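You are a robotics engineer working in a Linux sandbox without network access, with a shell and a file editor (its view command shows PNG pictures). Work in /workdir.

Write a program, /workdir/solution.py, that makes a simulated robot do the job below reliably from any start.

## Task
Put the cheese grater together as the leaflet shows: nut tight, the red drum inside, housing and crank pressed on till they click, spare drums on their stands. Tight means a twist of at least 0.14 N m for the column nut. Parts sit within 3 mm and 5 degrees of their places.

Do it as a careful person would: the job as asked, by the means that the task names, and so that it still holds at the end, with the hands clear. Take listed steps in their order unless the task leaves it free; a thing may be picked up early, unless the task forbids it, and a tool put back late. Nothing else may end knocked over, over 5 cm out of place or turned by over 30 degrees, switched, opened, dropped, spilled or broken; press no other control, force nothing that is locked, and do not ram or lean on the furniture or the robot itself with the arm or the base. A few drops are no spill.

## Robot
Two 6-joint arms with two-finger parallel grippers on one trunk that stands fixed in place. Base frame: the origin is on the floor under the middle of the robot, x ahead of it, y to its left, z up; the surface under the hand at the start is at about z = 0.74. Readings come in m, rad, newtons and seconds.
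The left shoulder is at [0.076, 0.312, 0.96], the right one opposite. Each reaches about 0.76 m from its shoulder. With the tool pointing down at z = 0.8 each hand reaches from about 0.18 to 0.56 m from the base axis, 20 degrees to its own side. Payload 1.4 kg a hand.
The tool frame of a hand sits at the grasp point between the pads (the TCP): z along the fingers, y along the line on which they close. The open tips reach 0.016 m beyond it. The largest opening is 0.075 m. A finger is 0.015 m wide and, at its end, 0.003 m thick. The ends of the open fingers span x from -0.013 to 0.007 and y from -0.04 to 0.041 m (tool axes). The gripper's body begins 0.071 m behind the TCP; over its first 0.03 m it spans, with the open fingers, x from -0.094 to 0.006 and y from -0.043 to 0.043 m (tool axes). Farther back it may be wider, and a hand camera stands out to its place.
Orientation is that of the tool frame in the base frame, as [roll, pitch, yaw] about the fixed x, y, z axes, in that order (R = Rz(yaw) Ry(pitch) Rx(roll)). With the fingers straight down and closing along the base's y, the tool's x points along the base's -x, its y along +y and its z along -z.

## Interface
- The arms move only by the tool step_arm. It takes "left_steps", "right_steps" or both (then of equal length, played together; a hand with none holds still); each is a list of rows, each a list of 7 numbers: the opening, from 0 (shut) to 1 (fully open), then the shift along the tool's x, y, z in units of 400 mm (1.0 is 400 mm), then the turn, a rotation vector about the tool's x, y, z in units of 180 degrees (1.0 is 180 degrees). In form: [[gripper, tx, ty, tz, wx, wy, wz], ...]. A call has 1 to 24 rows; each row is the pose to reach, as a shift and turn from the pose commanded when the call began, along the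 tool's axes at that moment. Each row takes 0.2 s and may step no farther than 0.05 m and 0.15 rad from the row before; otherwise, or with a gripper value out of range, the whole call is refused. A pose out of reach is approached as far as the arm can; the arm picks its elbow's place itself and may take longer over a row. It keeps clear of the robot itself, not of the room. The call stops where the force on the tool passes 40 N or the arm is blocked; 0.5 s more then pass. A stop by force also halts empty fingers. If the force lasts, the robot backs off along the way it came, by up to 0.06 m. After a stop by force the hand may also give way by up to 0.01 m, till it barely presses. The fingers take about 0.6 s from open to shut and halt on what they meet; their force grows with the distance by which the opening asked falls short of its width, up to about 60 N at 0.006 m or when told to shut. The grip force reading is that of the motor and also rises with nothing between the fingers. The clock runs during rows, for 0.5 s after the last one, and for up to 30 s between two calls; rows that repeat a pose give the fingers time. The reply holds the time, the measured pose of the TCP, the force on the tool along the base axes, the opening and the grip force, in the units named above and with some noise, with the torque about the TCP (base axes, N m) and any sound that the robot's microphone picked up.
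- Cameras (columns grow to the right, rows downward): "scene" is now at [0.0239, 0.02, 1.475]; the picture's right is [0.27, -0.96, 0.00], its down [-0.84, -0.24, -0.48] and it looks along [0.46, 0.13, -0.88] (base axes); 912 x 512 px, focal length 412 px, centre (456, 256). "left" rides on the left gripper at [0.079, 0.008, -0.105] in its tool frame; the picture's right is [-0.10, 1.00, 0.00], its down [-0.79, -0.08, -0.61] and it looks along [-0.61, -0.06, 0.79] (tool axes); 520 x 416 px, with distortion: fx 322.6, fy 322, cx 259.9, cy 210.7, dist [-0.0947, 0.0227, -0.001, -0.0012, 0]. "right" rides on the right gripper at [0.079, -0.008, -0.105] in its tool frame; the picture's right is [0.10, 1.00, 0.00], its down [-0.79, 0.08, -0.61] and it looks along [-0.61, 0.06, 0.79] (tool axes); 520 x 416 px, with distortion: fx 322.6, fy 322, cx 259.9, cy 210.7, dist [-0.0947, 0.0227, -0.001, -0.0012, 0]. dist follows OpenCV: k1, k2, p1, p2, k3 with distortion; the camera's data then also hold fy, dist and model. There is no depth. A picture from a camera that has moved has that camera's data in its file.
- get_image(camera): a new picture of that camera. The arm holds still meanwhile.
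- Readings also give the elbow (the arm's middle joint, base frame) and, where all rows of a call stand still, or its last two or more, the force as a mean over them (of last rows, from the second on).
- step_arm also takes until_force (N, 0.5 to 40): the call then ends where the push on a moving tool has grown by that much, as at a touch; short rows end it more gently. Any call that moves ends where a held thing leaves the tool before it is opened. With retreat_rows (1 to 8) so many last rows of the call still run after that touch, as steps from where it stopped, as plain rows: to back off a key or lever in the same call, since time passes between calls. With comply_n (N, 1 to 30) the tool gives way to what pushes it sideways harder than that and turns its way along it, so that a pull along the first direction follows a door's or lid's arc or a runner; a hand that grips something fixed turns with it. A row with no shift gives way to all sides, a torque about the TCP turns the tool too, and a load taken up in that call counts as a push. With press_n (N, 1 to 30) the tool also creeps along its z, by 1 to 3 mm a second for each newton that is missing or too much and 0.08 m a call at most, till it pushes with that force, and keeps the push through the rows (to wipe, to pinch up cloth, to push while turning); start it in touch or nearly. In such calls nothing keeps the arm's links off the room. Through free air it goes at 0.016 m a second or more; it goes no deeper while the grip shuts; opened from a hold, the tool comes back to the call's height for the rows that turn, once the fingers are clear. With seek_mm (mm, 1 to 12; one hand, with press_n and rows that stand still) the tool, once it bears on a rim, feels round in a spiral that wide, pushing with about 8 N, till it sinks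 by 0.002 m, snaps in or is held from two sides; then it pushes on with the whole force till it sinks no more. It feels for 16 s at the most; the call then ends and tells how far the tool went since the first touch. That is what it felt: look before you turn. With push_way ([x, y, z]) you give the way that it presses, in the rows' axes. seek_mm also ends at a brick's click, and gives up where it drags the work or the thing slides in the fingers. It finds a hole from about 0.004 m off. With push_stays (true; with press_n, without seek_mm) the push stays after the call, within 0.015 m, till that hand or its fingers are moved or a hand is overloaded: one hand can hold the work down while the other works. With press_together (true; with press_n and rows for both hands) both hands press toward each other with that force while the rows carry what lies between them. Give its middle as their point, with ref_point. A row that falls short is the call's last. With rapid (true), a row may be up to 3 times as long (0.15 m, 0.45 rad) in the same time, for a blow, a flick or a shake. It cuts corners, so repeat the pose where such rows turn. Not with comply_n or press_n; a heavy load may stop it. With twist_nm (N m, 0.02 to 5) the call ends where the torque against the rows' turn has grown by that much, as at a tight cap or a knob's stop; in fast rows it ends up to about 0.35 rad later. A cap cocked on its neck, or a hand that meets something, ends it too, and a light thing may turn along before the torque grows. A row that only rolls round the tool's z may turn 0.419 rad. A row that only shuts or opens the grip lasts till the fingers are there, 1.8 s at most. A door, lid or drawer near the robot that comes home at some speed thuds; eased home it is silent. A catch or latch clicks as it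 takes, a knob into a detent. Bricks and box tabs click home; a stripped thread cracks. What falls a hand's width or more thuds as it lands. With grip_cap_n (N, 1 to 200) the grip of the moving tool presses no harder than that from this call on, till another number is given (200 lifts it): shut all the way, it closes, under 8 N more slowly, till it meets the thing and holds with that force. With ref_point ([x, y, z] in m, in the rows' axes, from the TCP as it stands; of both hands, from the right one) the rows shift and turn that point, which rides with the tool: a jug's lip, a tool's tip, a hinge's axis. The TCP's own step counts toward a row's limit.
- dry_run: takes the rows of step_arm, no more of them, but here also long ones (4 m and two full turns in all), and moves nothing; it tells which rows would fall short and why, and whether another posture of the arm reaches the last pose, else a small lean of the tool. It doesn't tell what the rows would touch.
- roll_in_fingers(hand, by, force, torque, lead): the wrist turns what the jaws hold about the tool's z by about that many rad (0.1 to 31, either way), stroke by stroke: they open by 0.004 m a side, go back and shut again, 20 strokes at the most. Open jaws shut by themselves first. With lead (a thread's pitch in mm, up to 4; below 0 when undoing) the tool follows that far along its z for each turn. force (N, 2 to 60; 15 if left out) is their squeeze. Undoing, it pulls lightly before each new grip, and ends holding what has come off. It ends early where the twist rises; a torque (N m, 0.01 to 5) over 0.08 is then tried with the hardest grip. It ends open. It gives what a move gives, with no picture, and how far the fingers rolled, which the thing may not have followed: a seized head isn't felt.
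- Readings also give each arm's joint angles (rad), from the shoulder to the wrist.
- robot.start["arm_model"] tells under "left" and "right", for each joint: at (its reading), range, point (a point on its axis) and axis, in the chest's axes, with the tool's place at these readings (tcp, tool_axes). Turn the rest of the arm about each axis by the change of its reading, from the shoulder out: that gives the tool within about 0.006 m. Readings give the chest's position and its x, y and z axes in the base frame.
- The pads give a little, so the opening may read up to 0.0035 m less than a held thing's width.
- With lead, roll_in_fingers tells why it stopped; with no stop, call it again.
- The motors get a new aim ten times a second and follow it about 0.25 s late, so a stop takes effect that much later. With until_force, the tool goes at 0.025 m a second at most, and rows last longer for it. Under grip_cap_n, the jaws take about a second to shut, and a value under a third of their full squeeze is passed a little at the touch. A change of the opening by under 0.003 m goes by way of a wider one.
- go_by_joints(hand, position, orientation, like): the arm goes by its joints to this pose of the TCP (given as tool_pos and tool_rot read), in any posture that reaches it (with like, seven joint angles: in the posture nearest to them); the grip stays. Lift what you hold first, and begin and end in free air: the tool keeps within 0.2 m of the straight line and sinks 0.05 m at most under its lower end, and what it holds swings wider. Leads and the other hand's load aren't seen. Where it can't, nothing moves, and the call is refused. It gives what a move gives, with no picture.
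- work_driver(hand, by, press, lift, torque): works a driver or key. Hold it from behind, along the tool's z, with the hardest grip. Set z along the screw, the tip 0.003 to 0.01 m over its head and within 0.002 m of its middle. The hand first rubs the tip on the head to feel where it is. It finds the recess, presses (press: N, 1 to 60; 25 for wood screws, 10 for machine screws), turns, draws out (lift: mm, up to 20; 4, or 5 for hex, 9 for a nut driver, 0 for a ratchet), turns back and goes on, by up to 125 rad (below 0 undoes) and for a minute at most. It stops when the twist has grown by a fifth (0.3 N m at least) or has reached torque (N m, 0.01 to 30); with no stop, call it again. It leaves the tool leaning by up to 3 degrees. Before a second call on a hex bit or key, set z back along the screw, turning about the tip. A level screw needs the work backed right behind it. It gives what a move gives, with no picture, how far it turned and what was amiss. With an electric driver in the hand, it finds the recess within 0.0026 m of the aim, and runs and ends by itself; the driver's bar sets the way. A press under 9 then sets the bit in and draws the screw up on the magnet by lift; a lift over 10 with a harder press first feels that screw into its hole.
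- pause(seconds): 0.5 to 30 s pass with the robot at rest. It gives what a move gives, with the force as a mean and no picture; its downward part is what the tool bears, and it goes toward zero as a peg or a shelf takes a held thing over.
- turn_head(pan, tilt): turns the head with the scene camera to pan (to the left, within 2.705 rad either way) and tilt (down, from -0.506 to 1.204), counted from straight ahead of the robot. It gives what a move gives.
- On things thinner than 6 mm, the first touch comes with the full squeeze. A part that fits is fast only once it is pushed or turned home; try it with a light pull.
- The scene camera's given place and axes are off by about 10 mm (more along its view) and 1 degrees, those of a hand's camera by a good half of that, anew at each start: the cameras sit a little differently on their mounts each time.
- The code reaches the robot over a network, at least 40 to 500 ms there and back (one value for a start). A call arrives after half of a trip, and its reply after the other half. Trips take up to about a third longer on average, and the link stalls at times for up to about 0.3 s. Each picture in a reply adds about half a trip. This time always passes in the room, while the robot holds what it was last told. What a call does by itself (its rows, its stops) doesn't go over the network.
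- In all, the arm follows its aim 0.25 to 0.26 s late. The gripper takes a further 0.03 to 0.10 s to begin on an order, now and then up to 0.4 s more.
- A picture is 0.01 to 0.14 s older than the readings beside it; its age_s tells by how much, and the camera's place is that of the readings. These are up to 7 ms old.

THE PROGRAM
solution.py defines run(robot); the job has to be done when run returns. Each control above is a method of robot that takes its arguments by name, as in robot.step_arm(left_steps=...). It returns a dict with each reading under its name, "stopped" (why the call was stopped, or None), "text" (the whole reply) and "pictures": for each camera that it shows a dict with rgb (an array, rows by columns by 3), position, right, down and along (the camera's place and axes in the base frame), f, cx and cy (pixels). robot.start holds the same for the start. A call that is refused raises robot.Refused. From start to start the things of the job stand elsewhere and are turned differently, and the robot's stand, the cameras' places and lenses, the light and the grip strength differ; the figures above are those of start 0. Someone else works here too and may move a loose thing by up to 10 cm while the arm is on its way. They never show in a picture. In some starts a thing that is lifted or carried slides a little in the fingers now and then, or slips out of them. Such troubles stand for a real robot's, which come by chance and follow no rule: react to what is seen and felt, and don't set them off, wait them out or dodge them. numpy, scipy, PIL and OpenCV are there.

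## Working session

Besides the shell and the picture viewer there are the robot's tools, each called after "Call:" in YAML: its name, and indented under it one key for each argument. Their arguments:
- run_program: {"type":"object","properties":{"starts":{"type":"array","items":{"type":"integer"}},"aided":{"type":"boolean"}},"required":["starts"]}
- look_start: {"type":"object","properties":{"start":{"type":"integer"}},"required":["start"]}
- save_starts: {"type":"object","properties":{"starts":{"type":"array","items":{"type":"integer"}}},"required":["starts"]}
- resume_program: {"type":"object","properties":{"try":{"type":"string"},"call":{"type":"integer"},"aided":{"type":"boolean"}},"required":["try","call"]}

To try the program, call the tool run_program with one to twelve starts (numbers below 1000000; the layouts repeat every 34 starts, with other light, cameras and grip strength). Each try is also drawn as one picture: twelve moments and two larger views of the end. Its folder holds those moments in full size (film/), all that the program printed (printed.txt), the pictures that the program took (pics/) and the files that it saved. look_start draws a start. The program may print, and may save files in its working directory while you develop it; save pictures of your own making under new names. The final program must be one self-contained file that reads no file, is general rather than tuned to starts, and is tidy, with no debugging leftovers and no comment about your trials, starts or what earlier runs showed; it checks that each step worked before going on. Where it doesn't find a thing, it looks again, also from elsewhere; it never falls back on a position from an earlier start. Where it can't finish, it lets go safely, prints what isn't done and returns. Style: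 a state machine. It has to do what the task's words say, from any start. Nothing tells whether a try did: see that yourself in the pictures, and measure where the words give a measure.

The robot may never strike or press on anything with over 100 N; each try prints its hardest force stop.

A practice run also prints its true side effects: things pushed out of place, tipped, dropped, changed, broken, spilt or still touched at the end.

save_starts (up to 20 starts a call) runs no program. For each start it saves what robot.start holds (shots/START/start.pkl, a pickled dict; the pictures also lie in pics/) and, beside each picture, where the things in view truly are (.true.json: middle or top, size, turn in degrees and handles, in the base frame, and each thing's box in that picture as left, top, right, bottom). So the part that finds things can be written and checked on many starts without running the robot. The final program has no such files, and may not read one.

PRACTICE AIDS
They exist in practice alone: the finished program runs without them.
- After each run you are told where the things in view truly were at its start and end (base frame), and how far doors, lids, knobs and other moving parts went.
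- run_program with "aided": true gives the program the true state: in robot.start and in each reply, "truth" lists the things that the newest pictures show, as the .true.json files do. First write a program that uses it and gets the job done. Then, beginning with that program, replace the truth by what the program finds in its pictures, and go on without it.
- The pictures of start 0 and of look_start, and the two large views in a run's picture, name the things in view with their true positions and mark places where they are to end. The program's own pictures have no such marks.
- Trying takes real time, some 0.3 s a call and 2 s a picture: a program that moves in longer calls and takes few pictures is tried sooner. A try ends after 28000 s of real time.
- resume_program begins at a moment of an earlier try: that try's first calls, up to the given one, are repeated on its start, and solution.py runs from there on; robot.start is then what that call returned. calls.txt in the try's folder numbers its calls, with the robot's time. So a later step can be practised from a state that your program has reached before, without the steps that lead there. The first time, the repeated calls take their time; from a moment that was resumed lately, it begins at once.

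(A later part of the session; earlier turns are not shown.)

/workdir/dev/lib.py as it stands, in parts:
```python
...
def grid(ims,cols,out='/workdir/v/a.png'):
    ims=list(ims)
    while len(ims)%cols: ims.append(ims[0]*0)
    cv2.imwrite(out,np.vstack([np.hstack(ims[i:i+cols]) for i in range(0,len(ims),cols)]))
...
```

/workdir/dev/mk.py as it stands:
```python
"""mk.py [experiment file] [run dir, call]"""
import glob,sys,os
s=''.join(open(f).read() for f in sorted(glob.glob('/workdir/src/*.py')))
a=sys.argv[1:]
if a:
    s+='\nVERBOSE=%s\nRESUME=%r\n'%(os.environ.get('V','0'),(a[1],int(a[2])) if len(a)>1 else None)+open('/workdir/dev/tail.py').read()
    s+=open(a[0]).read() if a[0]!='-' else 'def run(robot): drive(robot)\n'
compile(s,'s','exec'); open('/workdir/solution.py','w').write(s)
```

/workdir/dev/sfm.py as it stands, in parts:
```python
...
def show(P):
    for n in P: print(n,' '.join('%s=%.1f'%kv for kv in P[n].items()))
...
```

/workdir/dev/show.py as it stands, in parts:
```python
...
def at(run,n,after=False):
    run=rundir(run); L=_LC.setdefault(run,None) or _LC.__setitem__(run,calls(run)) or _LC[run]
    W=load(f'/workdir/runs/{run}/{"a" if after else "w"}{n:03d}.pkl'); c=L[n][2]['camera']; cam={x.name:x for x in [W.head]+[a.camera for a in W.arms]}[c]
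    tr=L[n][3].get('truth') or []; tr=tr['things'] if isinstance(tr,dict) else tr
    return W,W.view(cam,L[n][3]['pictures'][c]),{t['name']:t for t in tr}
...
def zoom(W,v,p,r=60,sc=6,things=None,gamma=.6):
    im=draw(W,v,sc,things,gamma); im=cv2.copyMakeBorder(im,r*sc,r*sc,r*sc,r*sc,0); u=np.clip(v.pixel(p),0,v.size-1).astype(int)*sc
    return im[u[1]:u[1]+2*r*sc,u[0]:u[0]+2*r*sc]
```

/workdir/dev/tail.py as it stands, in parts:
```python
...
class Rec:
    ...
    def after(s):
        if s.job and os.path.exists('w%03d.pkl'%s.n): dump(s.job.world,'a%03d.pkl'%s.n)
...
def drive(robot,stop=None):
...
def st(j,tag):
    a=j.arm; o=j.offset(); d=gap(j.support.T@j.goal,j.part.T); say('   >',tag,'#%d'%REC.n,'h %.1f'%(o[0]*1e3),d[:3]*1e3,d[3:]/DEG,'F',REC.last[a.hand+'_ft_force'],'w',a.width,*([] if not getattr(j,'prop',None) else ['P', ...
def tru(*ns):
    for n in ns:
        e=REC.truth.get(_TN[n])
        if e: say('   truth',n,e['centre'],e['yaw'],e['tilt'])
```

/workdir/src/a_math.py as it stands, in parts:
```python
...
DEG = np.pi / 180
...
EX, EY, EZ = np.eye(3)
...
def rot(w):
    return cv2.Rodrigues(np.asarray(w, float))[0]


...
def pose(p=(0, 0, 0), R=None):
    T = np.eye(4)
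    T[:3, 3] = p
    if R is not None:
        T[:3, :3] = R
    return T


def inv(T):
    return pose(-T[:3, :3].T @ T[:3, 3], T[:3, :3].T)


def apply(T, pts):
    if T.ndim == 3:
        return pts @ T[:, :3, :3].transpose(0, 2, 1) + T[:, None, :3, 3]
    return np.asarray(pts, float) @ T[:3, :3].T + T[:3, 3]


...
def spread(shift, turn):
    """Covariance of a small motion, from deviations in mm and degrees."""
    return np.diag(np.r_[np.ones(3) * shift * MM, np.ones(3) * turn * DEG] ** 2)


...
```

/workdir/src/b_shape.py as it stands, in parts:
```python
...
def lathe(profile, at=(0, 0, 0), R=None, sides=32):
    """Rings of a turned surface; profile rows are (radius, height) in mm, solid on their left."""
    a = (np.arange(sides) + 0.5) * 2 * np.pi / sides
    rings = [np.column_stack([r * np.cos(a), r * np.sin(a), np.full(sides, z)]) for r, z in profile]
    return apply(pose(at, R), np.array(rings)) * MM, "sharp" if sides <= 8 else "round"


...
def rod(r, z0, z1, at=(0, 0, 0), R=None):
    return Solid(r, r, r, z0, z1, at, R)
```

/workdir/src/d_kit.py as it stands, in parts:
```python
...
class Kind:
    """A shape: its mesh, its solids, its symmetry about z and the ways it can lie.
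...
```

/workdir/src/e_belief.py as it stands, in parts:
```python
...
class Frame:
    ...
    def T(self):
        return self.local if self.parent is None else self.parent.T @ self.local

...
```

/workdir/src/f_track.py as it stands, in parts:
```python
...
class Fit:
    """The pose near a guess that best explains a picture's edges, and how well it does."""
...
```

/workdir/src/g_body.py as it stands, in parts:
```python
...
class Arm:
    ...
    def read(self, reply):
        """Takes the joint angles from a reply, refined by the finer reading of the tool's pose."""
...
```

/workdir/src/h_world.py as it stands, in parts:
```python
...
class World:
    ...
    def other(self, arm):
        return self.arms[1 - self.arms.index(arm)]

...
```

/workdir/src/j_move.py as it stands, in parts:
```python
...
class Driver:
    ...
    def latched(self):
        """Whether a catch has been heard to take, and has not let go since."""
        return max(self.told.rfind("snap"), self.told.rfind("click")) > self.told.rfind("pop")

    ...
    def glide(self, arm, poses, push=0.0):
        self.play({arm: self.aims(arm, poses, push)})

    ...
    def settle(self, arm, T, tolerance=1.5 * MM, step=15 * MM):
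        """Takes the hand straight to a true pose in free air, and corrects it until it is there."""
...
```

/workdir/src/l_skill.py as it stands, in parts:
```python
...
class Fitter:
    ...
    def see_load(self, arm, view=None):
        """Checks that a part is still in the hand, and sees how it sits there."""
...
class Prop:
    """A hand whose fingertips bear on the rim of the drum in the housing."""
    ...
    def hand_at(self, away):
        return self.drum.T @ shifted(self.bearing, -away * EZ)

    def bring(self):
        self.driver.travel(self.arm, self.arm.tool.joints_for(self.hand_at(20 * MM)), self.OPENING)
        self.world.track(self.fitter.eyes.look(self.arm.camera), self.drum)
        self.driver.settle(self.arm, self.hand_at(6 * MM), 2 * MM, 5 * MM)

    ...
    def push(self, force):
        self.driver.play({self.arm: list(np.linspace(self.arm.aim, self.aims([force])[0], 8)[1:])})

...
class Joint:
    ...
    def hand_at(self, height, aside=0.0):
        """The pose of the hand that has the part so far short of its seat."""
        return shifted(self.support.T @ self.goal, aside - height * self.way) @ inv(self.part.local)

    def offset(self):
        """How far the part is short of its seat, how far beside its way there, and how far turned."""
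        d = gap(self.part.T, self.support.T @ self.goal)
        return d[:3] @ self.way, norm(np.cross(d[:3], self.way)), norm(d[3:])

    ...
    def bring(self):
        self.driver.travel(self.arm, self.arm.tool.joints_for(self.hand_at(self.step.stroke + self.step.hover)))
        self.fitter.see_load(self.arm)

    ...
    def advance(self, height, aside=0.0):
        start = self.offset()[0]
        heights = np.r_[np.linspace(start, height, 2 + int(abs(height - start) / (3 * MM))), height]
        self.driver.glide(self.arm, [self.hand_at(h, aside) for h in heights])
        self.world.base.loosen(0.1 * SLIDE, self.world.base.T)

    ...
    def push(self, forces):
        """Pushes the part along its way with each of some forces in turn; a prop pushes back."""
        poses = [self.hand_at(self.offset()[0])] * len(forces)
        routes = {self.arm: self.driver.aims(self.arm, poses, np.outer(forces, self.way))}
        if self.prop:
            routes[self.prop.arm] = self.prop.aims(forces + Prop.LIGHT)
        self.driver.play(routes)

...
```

```bash
cd /workdir; grep -v ' pic ' $(ls -d runs/* | tail -1)/o.txt | cut -c1-150 | tail -100
```

```text
== #224 t=519 real=0 cpu=3 plan crank
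   shaft vote 0.019 -11.5
   shaft vote 0.086 -7.5
   plan right tilt 1 at [24.  11.  18.2] w 0.0055 seat True cost 1.0
== #228 t=528 real=7 cpu=5 pick crank
     crank True q0.75 n183 s9 d[-0.5  0.5  1.5 -2.4 -0.7  1.3] err [-4.6 -0.6 -0.8] tilt 90.4/90
== #232 t=535 real=13 cpu=5 carry crank
     crank True q0.67 n204 s4 d[ 0.3  0.  -0.5  1.2 -0.7 -0.7] err [-5.6 -1.2 -0.4] tilt 89.3/90
     crank True q0.69 n154 s8 d[-0.4  1.4 -4.3  2.1  2.2  0.3] err [-4.9 -2.9  1.8] tilt 92.0/92
== #236 t=539 real=19 cpu=6 fit crank
     crank True q0.72 n150 s1 d[ 0.2 -1.4  3.7 -1.9 -1.9 -0.7] err [-4.4 -2.7 -0.3] tilt 89.5/91
   > to 3 #243 h 13.3 [ -2.4 -13.3  -1.2] [-1.8  0.4 -0.5] F [-2.0, -2.5, 0.1] w 0.0056 P [0.9 1.2 0.5] [-2.1, 4.2, -0.4]
   > to 3 #245 h 10.7 [  0.4 -10.7  -2. ] [-1.3  0.2 -0.6] F [-2.3, -3.0, -1.8] w 0.0056 P [0.7 1.  0.4] [-2.0, 4.0, -0.5]
     crank True q0.75 n151 s0 d[ 0.1 -0.   0.1  0.5 -0.3 -0.2] err [-3.8 -4.1 -0.5] tilt 90.5/92
   > to 3 #248 h 9.5 [-0.3 -9.5 -1.7] [-1.2  0.3 -0.5] F [-2.0, -2.4, -0.9] w 0.0056 P [-0.   1.9  0.3] [-1.4, 3.3, -0.7]
   > to -3 #249 h 8.9 [ 0.2 -8.9 -2.6] [-1.9  0.3 -0.5] F [-1.9, -3.0, 0.3] w 0.0056 P [-0.   2.   0.3] [-1.1, 2.6, 0.3]
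   > to 13 #250 h 14.7 [  0.8 -14.8  -0.6] [-0.2 -0.1 -0.2] F [1.9, 1.4, 0.1] w 0.0056 P [-0.   1.9  0.3] [-2.6, 3.8, -0.8]
   > to -3 #251 h 9.0 [-0.2 -9.  -1.7] [-2.   0.3 -0.5] F [-2.4, -3.8, -1.9] w 0.0056 P [-0.1  1.9  0.3] [-1.5, 2.6, 0.3]
   > to 13 #252 h 13.9 [  0.7 -14.   -0.8] [-0.4 -0.1 -0.3] F [2.8, 0.9, -1.3] w 0.0056 P [-0.1  1.8  0.3] [-1.3, 3.4, -0.3]
     crank True q0.69 n202 s1 d[ 0.  -0.1  0.5  0.1 -0.3 -0.1] err [-3.3 -4.2 -0. ] tilt 89.9/91
   > to -3 #254 h 8.7 [ 0.  -8.7 -2.2] [-1.9  0.  -0.6] F [-2.5, -3.7, 0.2] w 0.0056 P [-0.2  2.3  0.1] [-1.0, 3.1, 0.8]
   > to 13 #255 h 14.7 [  1.1 -14.7  -0.8] [-0.2 -0.2 -0.1] F [3.0, 1.6, 0.6] w 0.0056 P [-0.1  2.2  0.1] [-2.2, 1.8, -0.1]
   > to -3 #256 h 8.8 [ 0.1 -8.8 -2.3] [-2.   0.  -0.7] F [-2.4, -3.8, -0.5] w 0.0056 P [-0.2  2.2  0.1] [-2.2, 3.4, 0.6]
   > to 13 #257 h 14.4 [  0.8 -14.4  -0.6] [-0.3 -0.2 -0.4] F [2.0, 0.6, -0.3] w 0.0056 P [-0.2  2.2  0. ] [-1.9, 2.5, 0.4]
     crank True q0.68 n201 s0 d[ 0.  -0.   0.2 -0.  -0.2 -0. ] err [-3.7 -3.3 -0.6] tilt 90.2/92
   > to -3 #259 h 8.7 [ 0.3 -8.7 -2.2] [-2.3 -0.1 -0.7] F [-2.1, -4.0, -2.5] w 0.0056 P [-0.3  2.1 -0.1] [-0.6, 3.3, -0.7]
   > to 13 #260 h 14.1 [  1.6 -14.1  -1.3] [-0.4 -0.2 -0. ] F [2.4, 1.0, -0.3] w 0.0056 P [-0.3  2.1 -0.1] [-1.4, 2.4, 1.2]
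   > to -3 #261 h 8.7 [ 0.2 -8.7 -2.3] [-2.1  0.1 -0.7] F [-2.6, -3.8, -1.4] w 0.0056 P [-0.3  2.1 -0.1] [-1.3, 3.0, -0.8]
   > to 13 #262 h 14.4 [  0.8 -14.4  -2.2] [-0.1 -0.1  0.1] F [2.3, 2.4, 0.4] w 0.0056 P [-0.3  2.  -0.1] [-2.3, 2.1, -0.5]
     crank True q0.68 n202 s0 d[-0.   0.1 -0.1  0.1 -0.1 -0. ] err [-3.6 -4.1 -1. ] tilt 90.3/92
   > to -3 #264 h 8.6 [ 0.3 -8.6 -2.7] [-1.9 -0.1 -0.5] F [-1.9, -3.5, -1.4] w 0.0056 P [-0.4  2.3 -0.2] [-0.8, 2.8, -0.1]
   > to 13 #265 h 14.7 [  0.9 -14.7  -0.5] [-0.1 -0.3  0.1] F [3.1, 2.5, -0.5] w 0.0056 P [-0.4  2.3 -0.2] [-1.1, 3.1, 0.3]
   > to -3 #266 h 11.6 [ -2.6 -11.6  -1. ] [-2.4  0.4 -0.6] F [-2.4, -4.7, -0.7] w 0.0056 P [-0.4  2.4 -0.3] [-1.2, 2.8, 1.6]
   > to 13 #267 h 14.4 [  1.2 -14.4  -1.6] [-0.6 -0.2 -0.1] F [-0.1, 0.1, -1.6] w 0.0056 P [-0.4  2.3 -0.3] [-0.6, 0.6, 0.4]
     crank True q0.69 n202 s0 d[ 0.  -0.   0.1  0.  -0.1 -0. ] err [-3.4 -4.4 -0.2] tilt 89.8/92
   > to -3 #269 h 8.5 [ 0.2 -8.6 -2.5] [-2.   0.1 -0.4] F [-1.9, -3.0, -1.7] w 0.0056 P [-0.8  2.3 -0.4] [-1.4, 2.5, 1.1]
   > to 13 #270 h 14.1 [  0.9 -14.1  -1. ] [-0.3 -0.2 -0.3] F [2.5, 1.4, -0.7] w 0.0056 P [-0.8  2.3 -0.4] [-1.1, 1.8, -0.5]
   > to -3 #271 h 8.5 [ 0.  -8.5 -2.2] [-2.  -0.2 -0.6] F [-2.0, -3.5, -1.0] w 0.0056 P [-0.9  2.4 -0.5] [-0.9, 3.6, 0.7]
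   > to 13 #272 h 15.1 [  0.7 -15.1   0. ] [-0.4 -0.2 -0. ] F [2.1, 2.2, -1.1] w 0.0056 P [-0.9  2.4 -0.5] [-0.4, 2.9, -0.3]
     crank True q0.68 n201 s0 d[ 0.  -0.1  0.1  0.  -0.1 -0. ] err [-3.7 -4.3 -0.9] tilt 89.9/92
   > to -3 #274 h 11.3 [ -1.2 -11.2  -0.4] [-2.9  0.1 -0.6] F [-2.5, -4.3, -0.3] w 0.0056 P [-0.5  2.4 -0.5] [-1.5, 2.7, -0.3]
   > to 13 #275 h 14.1 [  0.9 -14.1  -2. ] [-0.4 -0.1  0.1] F [3.2, 0.9, -0.5] w 0.0056 P [-0.4  2.3 -0.5] [-0.2, 2.3, -0.6]
   > to -3 #276 h 8.6 [ 0.6 -8.6 -3. ] [-2.   0.2 -0.5] F [-0.1, -2.7, 0.1] w 0.0056 P [-0.4  2.4 -0.6] [-1.0, 2.4, -0.2]
   > to 13 #277 h 14.7 [  0.3 -14.7   1. ] [-0.3 -0.6 -0.3] F [-0.1, 0.1, -0.6] w 0.0056 P [-0.4  2.4 -0.6] [-1.6, 2.9, 0.4]
     crank True q0.67 n201 s1 d[-0.   0.  -0.   0.5 -0.1  0. ] err [-4.4 -3.2 -0.6] tilt 90.1/92
   > to -3 #279 h 11.8 [ -2.  -11.8  -1.3] [-2.5  0.2 -0.5] F [-2.2, -4.1, -1.1] w 0.0056 P [-0.2  2.  -0.7] [-1.6, 3.5, 0.1]
   > to 13 #280 h 15.2 [  1.6 -15.2  -1. ] [-0.3  0.2 -0.2] F [2.2, 1.2, 0.6] w 0.0056 P [-0.2  1.9 -0.7] [-0.2, 2.6, -0.1]
   > to -3 #281 h 9.2 [ 0.6 -9.2 -2.4] [-2.   0.3 -0.4] F [-1.9, -4.1, -0.9] w 0.0056 P [-0.2  2.  -0.6] [-0.4, 3.6, 0.9]
   > to 13 #282 h 14.6 [  1.3 -14.6  -0.9] [-0.2 -0.7 -0.3] F [3.6, 1.1, 0.6] w 0.0056 P [-0.2  1.9 -0.8] [-0.5, 1.8, 0.5]
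     crank True q0.66 n201 s0 d[-0.   0.   0.   0.1 -0.1  0. ] err [-3.9 -4.5 -0.7] tilt 90.2/92
   > to -3 #284 h 8.5 [ 0.8 -8.5 -3.1] [-1.9 -0.3 -0.7] F [-2.1, -3.9, 0.3] w 0.0056 P [-0.3  2.3 -0.7] [-0.5, 1.9, 0.5]
   > to 13 #285 h 15.3 [  1.2 -15.3  -0.1] [-0.3 -0.1  0.1] F [1.8, 1.5, -0.7] w 0.0056 P [-0.4  2.3 -0.9] [-0.6, 1.5, 0.5]
   > to -3 #286 h 11.6 [ -1.4 -11.6   0.5] [-2.7  0.4 -0.6] F [-2.7, -3.9, 0.1] w 0.0056 P [-0.4  2.3 -0.9] [-2.0, 2.8, -0.4]
   > to 13 #287 h 14.2 [  1.6 -14.2  -2.3] [-0.2 -0.3  0. ] F [2.0, 0.5, 0.3] w 0.0056 P [-0.5  2.2 -1. ] [-1.2, 3.3, -0.1]
     crank True q0.67 n201 s2 d[ 0.  -0.1  0.3 -0.3 -0.2 -0.1] err [-4.3 -4.5 -1. ] tilt 90.0/92
   > to -3 #289 h 8.4 [ 1.2 -8.4 -3.5] [-2.   0.1 -0.4] F [-1.6, -3.1, -0.5] w 0.0056 P [-0.3  2.4 -1. ] [0.3, 3.1, -0.4]
   > to 13 #290 h 14.2 [  1.1 -14.2  -0.7] [-0.3 -0.4 -0.3] F [3.2, 1.5, 0.5] w 0.0056 P [-0.3  2.4 -1. ] [-1.0, 1.3, 0.1]
   > to -3 #291 h 11.6 [ -3.  -11.5  -2.6] [-2.6  0.5 -0.7] F [-2.7, -4.3, 0.1] w 0.0056 P [-0.3  2.4 -1. ] [-0.8, 3.0, 0.6]
   > to 13 #292 h 15.0 [  0.8 -15.   -0.5] [-0.6  0.2  0.1] F [4.4, 3.2, 1.1] w 0.0056 P [-0.3  2.3 -1.1] [-0.9, 3.4, -0.3]
     crank True q0.67 n201 s0 d[-0.   0.  -0.1 -0.2  0.1  0. ] err [-4.  -4.6 -1.2] tilt 89.7/92
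   > to -3 #294 h 11.6 [ -0.3 -11.6  -0.3] [-2.8  0.5 -0.5] F [-2.2, -3.4, 0.1] w 0.0056 P [-0.5  2.3 -1.1] [-1.0, 3.1, -0.9]
PRINT Trouble: the crank does not go in.
== #294 t=633 real=166 cpu=13 recover crank
```

```bash
cd /workdir && grep ' pic ' runs/022_start20/o.txt | head -9 | tr '\n' ' '; python3 - <<'E'
exec(open('dev/show.py').read())
ims=[]
for n in (226,228): 
    W,v,t=at('022',n,True); P=W.parts['red drum']; ims.append(zoom(W,v,apply(P.T,[0,0,.09]),50,6,[W.leaflet],.6))
for n in (234,236,242,293):
    W,v,t=at('022',n,True); P=W.parts['crank']; ims.append(zoom(W,v,apply(P.T,[.02,0,0.01]),100,3,None,.6))
    print(n,P.local[:3,2]/DEG,P.local[:3,3]*1e3,W.arms[1].tool.T[:3,1]/DEG,W.base.T[:3,2]/DEG,W.parts['housing'].T[:3,0]/DEG,W.parts['red drum'].T[:3,2]/DEG,t['grater crank']['tilt'])
grid(ims,3)
E
```

```text
  #226 pic right   #228 pic right   #230 pic right   #234 pic right   #236 pic right   #238 pic left   #242 pic right   #247 pic right   #253 pic right 234 [ -0.2 -57.3  -1. ] [23.2 18.3 10.9] [ 0.9 57.3  0.3] [ 0.   0.  57.3] [ -0.7 -57.3  -0.7] [ -0.9 -57.3   0.2] 90
236 [ -1.1 -57.3   0.6] [24.5 17.9  7.2] [ 0.6 57.3  1.8] [ 0.   0.  57.3] [ -0.7 -57.3  -0.6] [ -1.  -57.3   0.2] 92
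242 [ -0.5 -57.3  -1.1] [23.4 18.2 10.8] [ 2.1 57.3  0.7] [ 0.   0.  57.3] [ -0.9 -57.3  -0.5] [ -1.1 -57.3   0.3] 91
293 [ -0.2 -57.2  -2.3] [23.1 18.3 11.4] [ 0.4 57.3  1.9] [ 0.   0.  57.3] [ -1.4 -57.3  -0.3] [ -1.4 -57.3   0.3] 92
```

View /workdir/v/a.png

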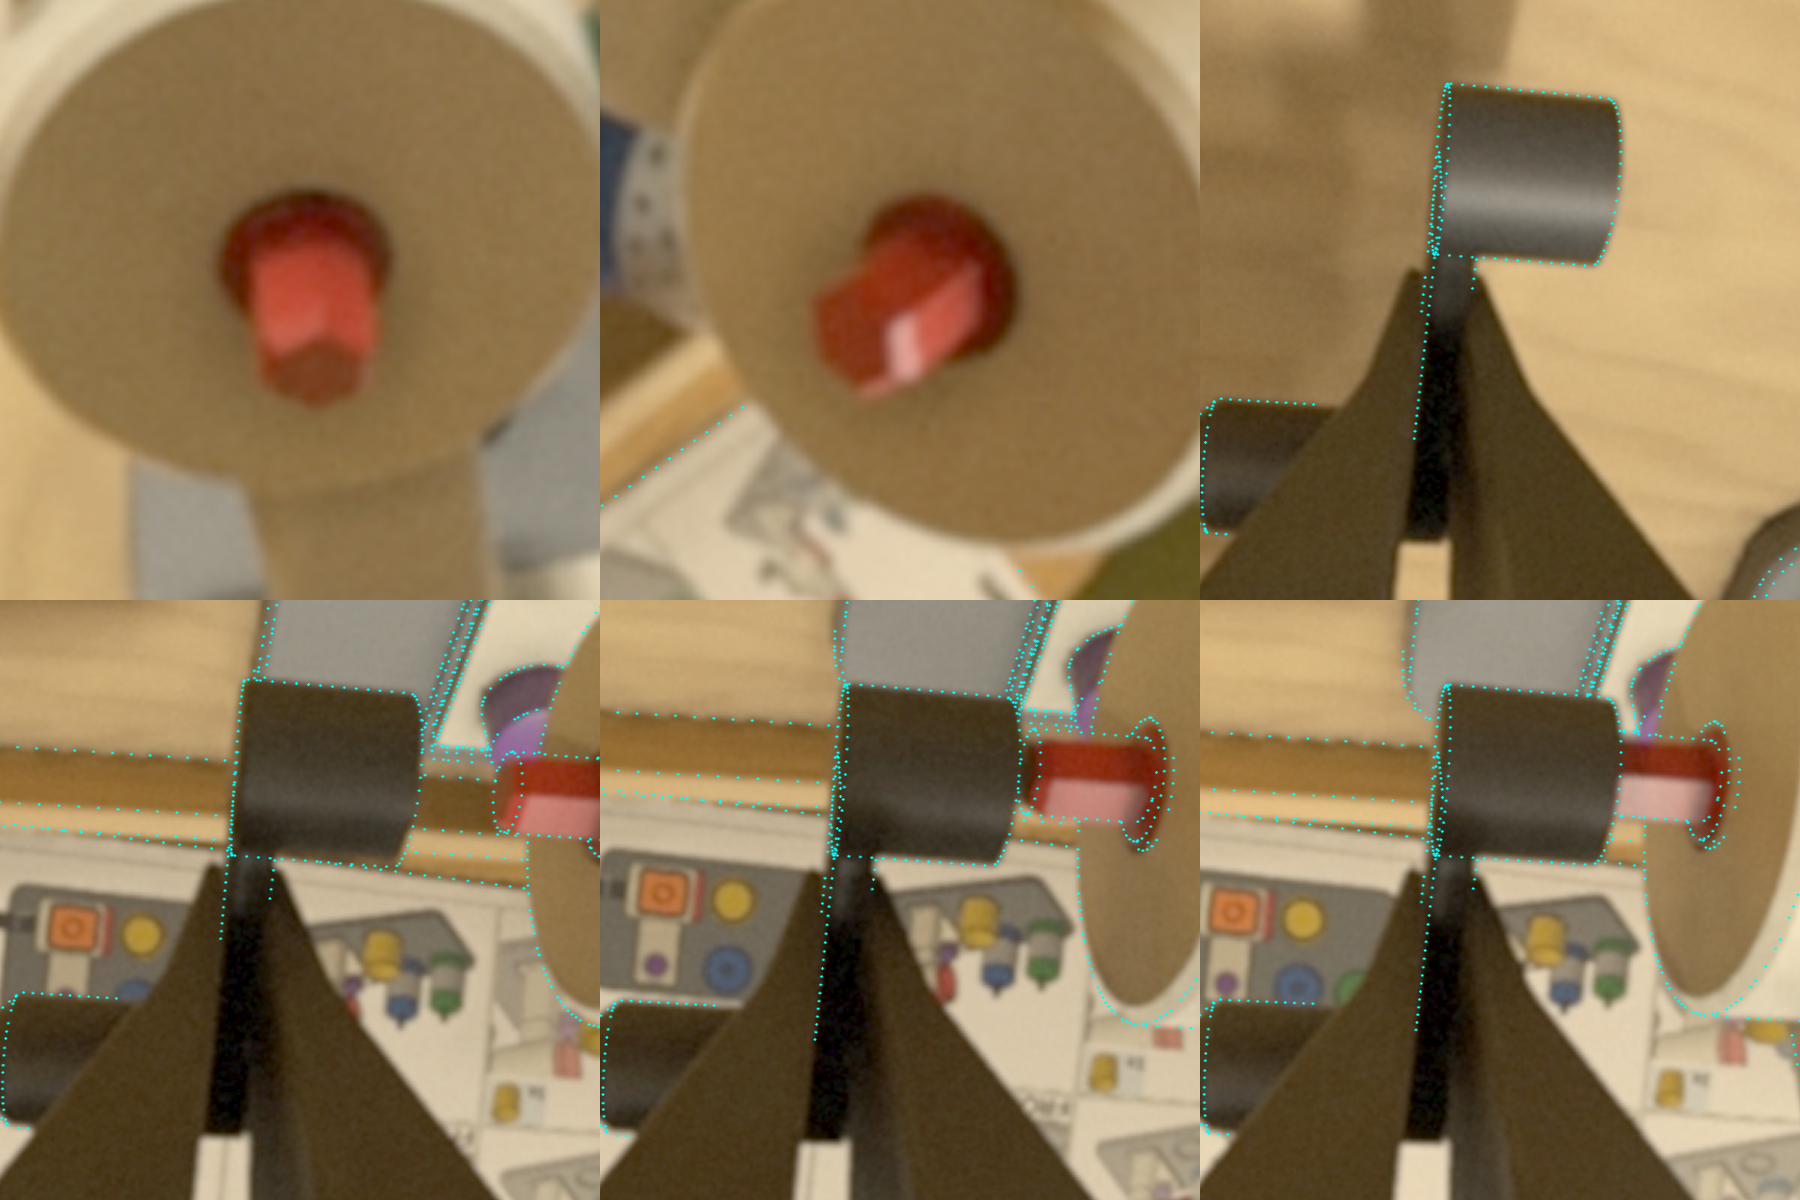

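```bash
cd /workdir && python3 - <<'E'
exec(open('dev/show.py').read())
for r in (5.8,6.3,6.8):
  S=Kind([lathe([(0,0),(r,0),(r,.2),(0,.2)],R=rot(EZ*np.pi/6),sides=6)],[rod(6,0,1)],spacing=.3)
  for n in (226,228):
    W,v,t=at('021',n,True); T=inv(v.T)@W.parts['crank'].T; tu=np.arange(12)*np.pi/36; Fit.FEWEST=5
    q=np.array([Fit(v,S,T@pose(R=rot(EZ*a)),spread(.6,0)).quality for a in tu]); z=np.mean(q*np.exp(6j*tu)); print(r,q,np.angle(z)/6/DEG)
E
cat > dev/e6.py <<'E'
def run(robot):
    j=drive(robot,lambda j,s:True); J=j.joint; a=J.arm; d=j.driver
    J.prop=Prop(j.fitter,j.world.other(a)); J.prop.bring(); J.prop.push(1.5)
    d.settle(a,J.hand_at(.019),step=.005); j.fitter.see_load(a)
    J.advance(.012); J.push(np.array([1,2,2.])); J.push(np.array([3,4,4.]))
    def look(): j.eyes.look(a.camera); tru('crank','red drum','housing')
    look(); J.push(np.array([5,6,7.])); look(); J.push(np.array([5,3,3.]))
    g=J.goal; r0=0
    for r in (10,20,30,0,-10,-20,-30):
        P=[]; h=J.offset()[0]
        if h<.006: break
        for x in np.linspace(r0,r,5)[1:]: J.goal=g@pose(R=rot(EZ*x*DEG)); P.append(J.hand_at(h))
        d.glide(a,P,3*J.way); st(J,'roll %d'%r); r0=r
    look()
    for f in (6,9,12,15,18):
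        J.push(np.array([f-2,f-1,f]))
        if d.latched(): break
    look(); REC.after()
E
python3 dev/mk.py dev/e6.py 022_start20 236
```

```text
5.8 [0.8 0.8 0.8 0.9 0.9 0.9 0.9 0.9 0.9 0.9 0.9 0.8] -27.3159553240604
5.8 [0.9 0.9 0.9 0.9 0.9 0.9 0.9 0.9 0.9 0.9 0.9 0.9] -23.870557937573505
6.3 [0.7 0.7 0.7 0.7 0.8 0.8 0.8 0.7 0.7 0.7 0.7 0.6] 25.342392235055286
6.3 [0.7 0.7 0.7 0.8 0.8 0.8 0.8 0.8 0.8 0.8 0.7 0.7] -29.036658377610145
6.8 [0.6 0.6 0.6 0.6 0.6 0.5 0.5 0.6 0.6 0.5 0.5 0.5] 18.037171451281427
6.8 [0.5 0.5 0.6 0.6 0.6 0.6 0.6 0.5 0.5 0.6 0.6 0.6] 22.784645555600157
```

Call:
resume_program:
  try: "022_start20"
  call: 236
  aided: true

```text
start 20: the program ran to its end; ended at 564 s after 19 calls; force stops 0; side effects: gr drum is still touched; gr crank is still touched; picture: runs/023_start20/film.png
truly, at the start (base frame, m): grater column middle [0.426, -0.228, 0.795], turned -104.0 degrees; coarse drum middle [0.307, 0.182, 0.784], turned 81.0 degrees; fine drum middle [0.513, 0.165, 0.802], turned 136.0 degrees; medium drum middle [0.52, 0.291, 0.802], turned 96.0 degrees; feed chute middle [0.304, -0.057, 0.779], turned -156.0 degrees; food pusher middle [0.264, 0.385, 0.793], turned -52.0 degrees; catch cup middle [0.349, 0.332, 0.778], turned -74.0 degrees; column nut middle [0.453, -0.415, 0.761], turned 82.0 degrees; grater housing middle [0.258, -0.374, 0.801], turned 54.0 degrees; grater crank middle [0.3, -0.266, 0.763], turned 0.0 degrees; grater board middle [0.397, -0.038, 0.759], turned -90.0 degrees; grater base middle [0.452, -0.038, 0.768], turned -90.0 degrees; green napkin middle [0.349, 0.633, 0.76], its own corners [[0.371, 0.618, 0.74], [0.333, 0.513, 0.741], [0.396, 0.593, 0.751], [0.332, 0.777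, 0.741]], 18% lying open; grater leaflet middle [0.714, -0.066, 0.873], turned -96.0 degrees; red striped towel middle [0.605, 0.582, 0.759], its own corners [[0.579, 0.669, 0.753], [0.514, 0.549, 0.741], [0.592, 0.473, 0.742], [0.778, 0.622, 0.742]], 31% lying open
truly, at the end (base frame, m): grater column middle [0.457, -0.093, 0.809], turned -90.0 degrees; coarse drum middle [0.415, -0.098, 0.885], turned 2.0 degrees; fine drum middle [0.497, 0.058, 0.816], turned -22.0 degrees; medium drum middle [0.495, -0.011, 0.816], turned 83.0 degrees; feed chute middle [0.304, -0.057, 0.779], turned -157.0 degrees; food pusher middle [0.264, 0.385, 0.793], turned -52.0 degrees; catch cup middle [0.349, 0.332, 0.778], turned -74.0 degrees; column nut middle [0.498, -0.093, 0.781], turned 175.0 degrees; grater housing middle [0.416, -0.096, 0.881], turned -90.0 degrees; grater crank middle [0.435, -0.162, 0.902], turned -1.0 degrees; grater base middle [0.451, -0.038, 0.768], turned -90.0 degrees; grater board middle [0.397, -0.038, 0.759], turned -90.0 degrees; grater leaflet middle [0.714, -0.066, 0.873], turned -96.0 degrees
```

```bash
cd /workdir; cat $(ls -d runs/* | tail -1)/o.txt | cut -c1-150 | tail -60
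```

```text
== #236 t=539 real=0 cpu=3 fit crank
  #238 pic left
  #243 pic right
     crank True q0.69 n152 s12 d[ 0.  -1.   2.2 -1.5 -1.  -0.5] err [-4.6 -3.3  0.4] tilt 90.3/91
   > to 12 #244 h 12.9 [ -1.6 -12.8  -0.6] [-0.2  0.1  0.1] F [-2.2, -2.4, -1.6] w 0.0056 P [ 0.1  1.4 -0.1] [-2.0, 3.4, -1.0]
   > push 2 #245 h 10.6 [ -1.2 -10.5  -0.5] [0.4 0.3 0.3] F [-1.3, -2.2, -0.8] w 0.0056 P [ 0.1  0.8 -0.1] [-3.2, 4.8, 0.5]
   > push 4 #246 h 9.1 [-1.2 -9.1 -0.1] [0.4 0.5 0.2] F [-2.9, -5.4, -2.8] w 0.0056 P [-0.1  0.7 -1.1] [2.4, 4.3, -0.1]
  #247 pic right
   truth crank [0.441, -0.173, 0.894] -1.0 91
   truth red drum [0.415, -0.098, 0.884] -1.0 90
   truth housing [0.416, -0.096, 0.881] -90.0 0
   > push 7 #248 h 10.0 [ -0.6 -10.    0.1] [ 0.3 -0.2  0.3] F [-0.2, -5.6, -1.1] w 0.0056 P [-0.1 -1.  -0.2] [1.5, 5.7, -0.8]
  #249 pic right
   truth crank [0.44, -0.173, 0.894] -1.0 91
   truth red drum [0.415, -0.098, 0.884] -2.0 90
   truth housing [0.416, -0.096, 0.881] -90.0 0
   > push 3 #250 h 12.2 [ -0.9 -12.2  -0.2] [-0.2  0.   0.2] F [-1.2, -4.3, -1.2] w 0.0056 P [-0.4  0.3 -0.2] [4.0, 0.8, 0.7]
   > roll 10 #251 h 11.1 [ -1.1 -11.    0.5] [0.1 0.2 0.5] F [3.1, -0.8, -0.1] w 0.0056 P [-0.3  0.3 -0.1] [3.4, 1.0, 0.0]
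   > roll 20 #252 h 3.6 [-1.  -3.6  0.7] [ 1.1 -0.2  1.4] F [3.4, 1.1, -0.4] w 0.0056 P [-0.2 -0.   0. ] [2.4, 0.9, -0.5]
  #253 pic right
     board False q0.79 n137 s45 d[-0.2 -0.2 -0.5  0.   0.  -0.1] 
   truth crank [0.436, -0.164, 0.902] -1.0 92
   truth red drum [0.415, -0.098, 0.885] 0.0 90
   truth housing [0.416, -0.096, 0.881] -90.0 0
  #254 NOTE None ['heard: snap']
   > push 6 #254 h -0.2 [-1.2  0.2 -0.3] [ 0.4 -0.1  1. ] F [-1.7, -6.0, -1.6] w 0.0056 P [-0.2 -0.8  0.7] [5.1, 3.3, -0.6]
  #255 pic right
   truth crank [0.435, -0.162, 0.902] -1.0 91
   truth red drum [0.415, -0.098, 0.885] 2.0 91
   truth housing [0.416, -0.096, 0.881] -90.0 0
```

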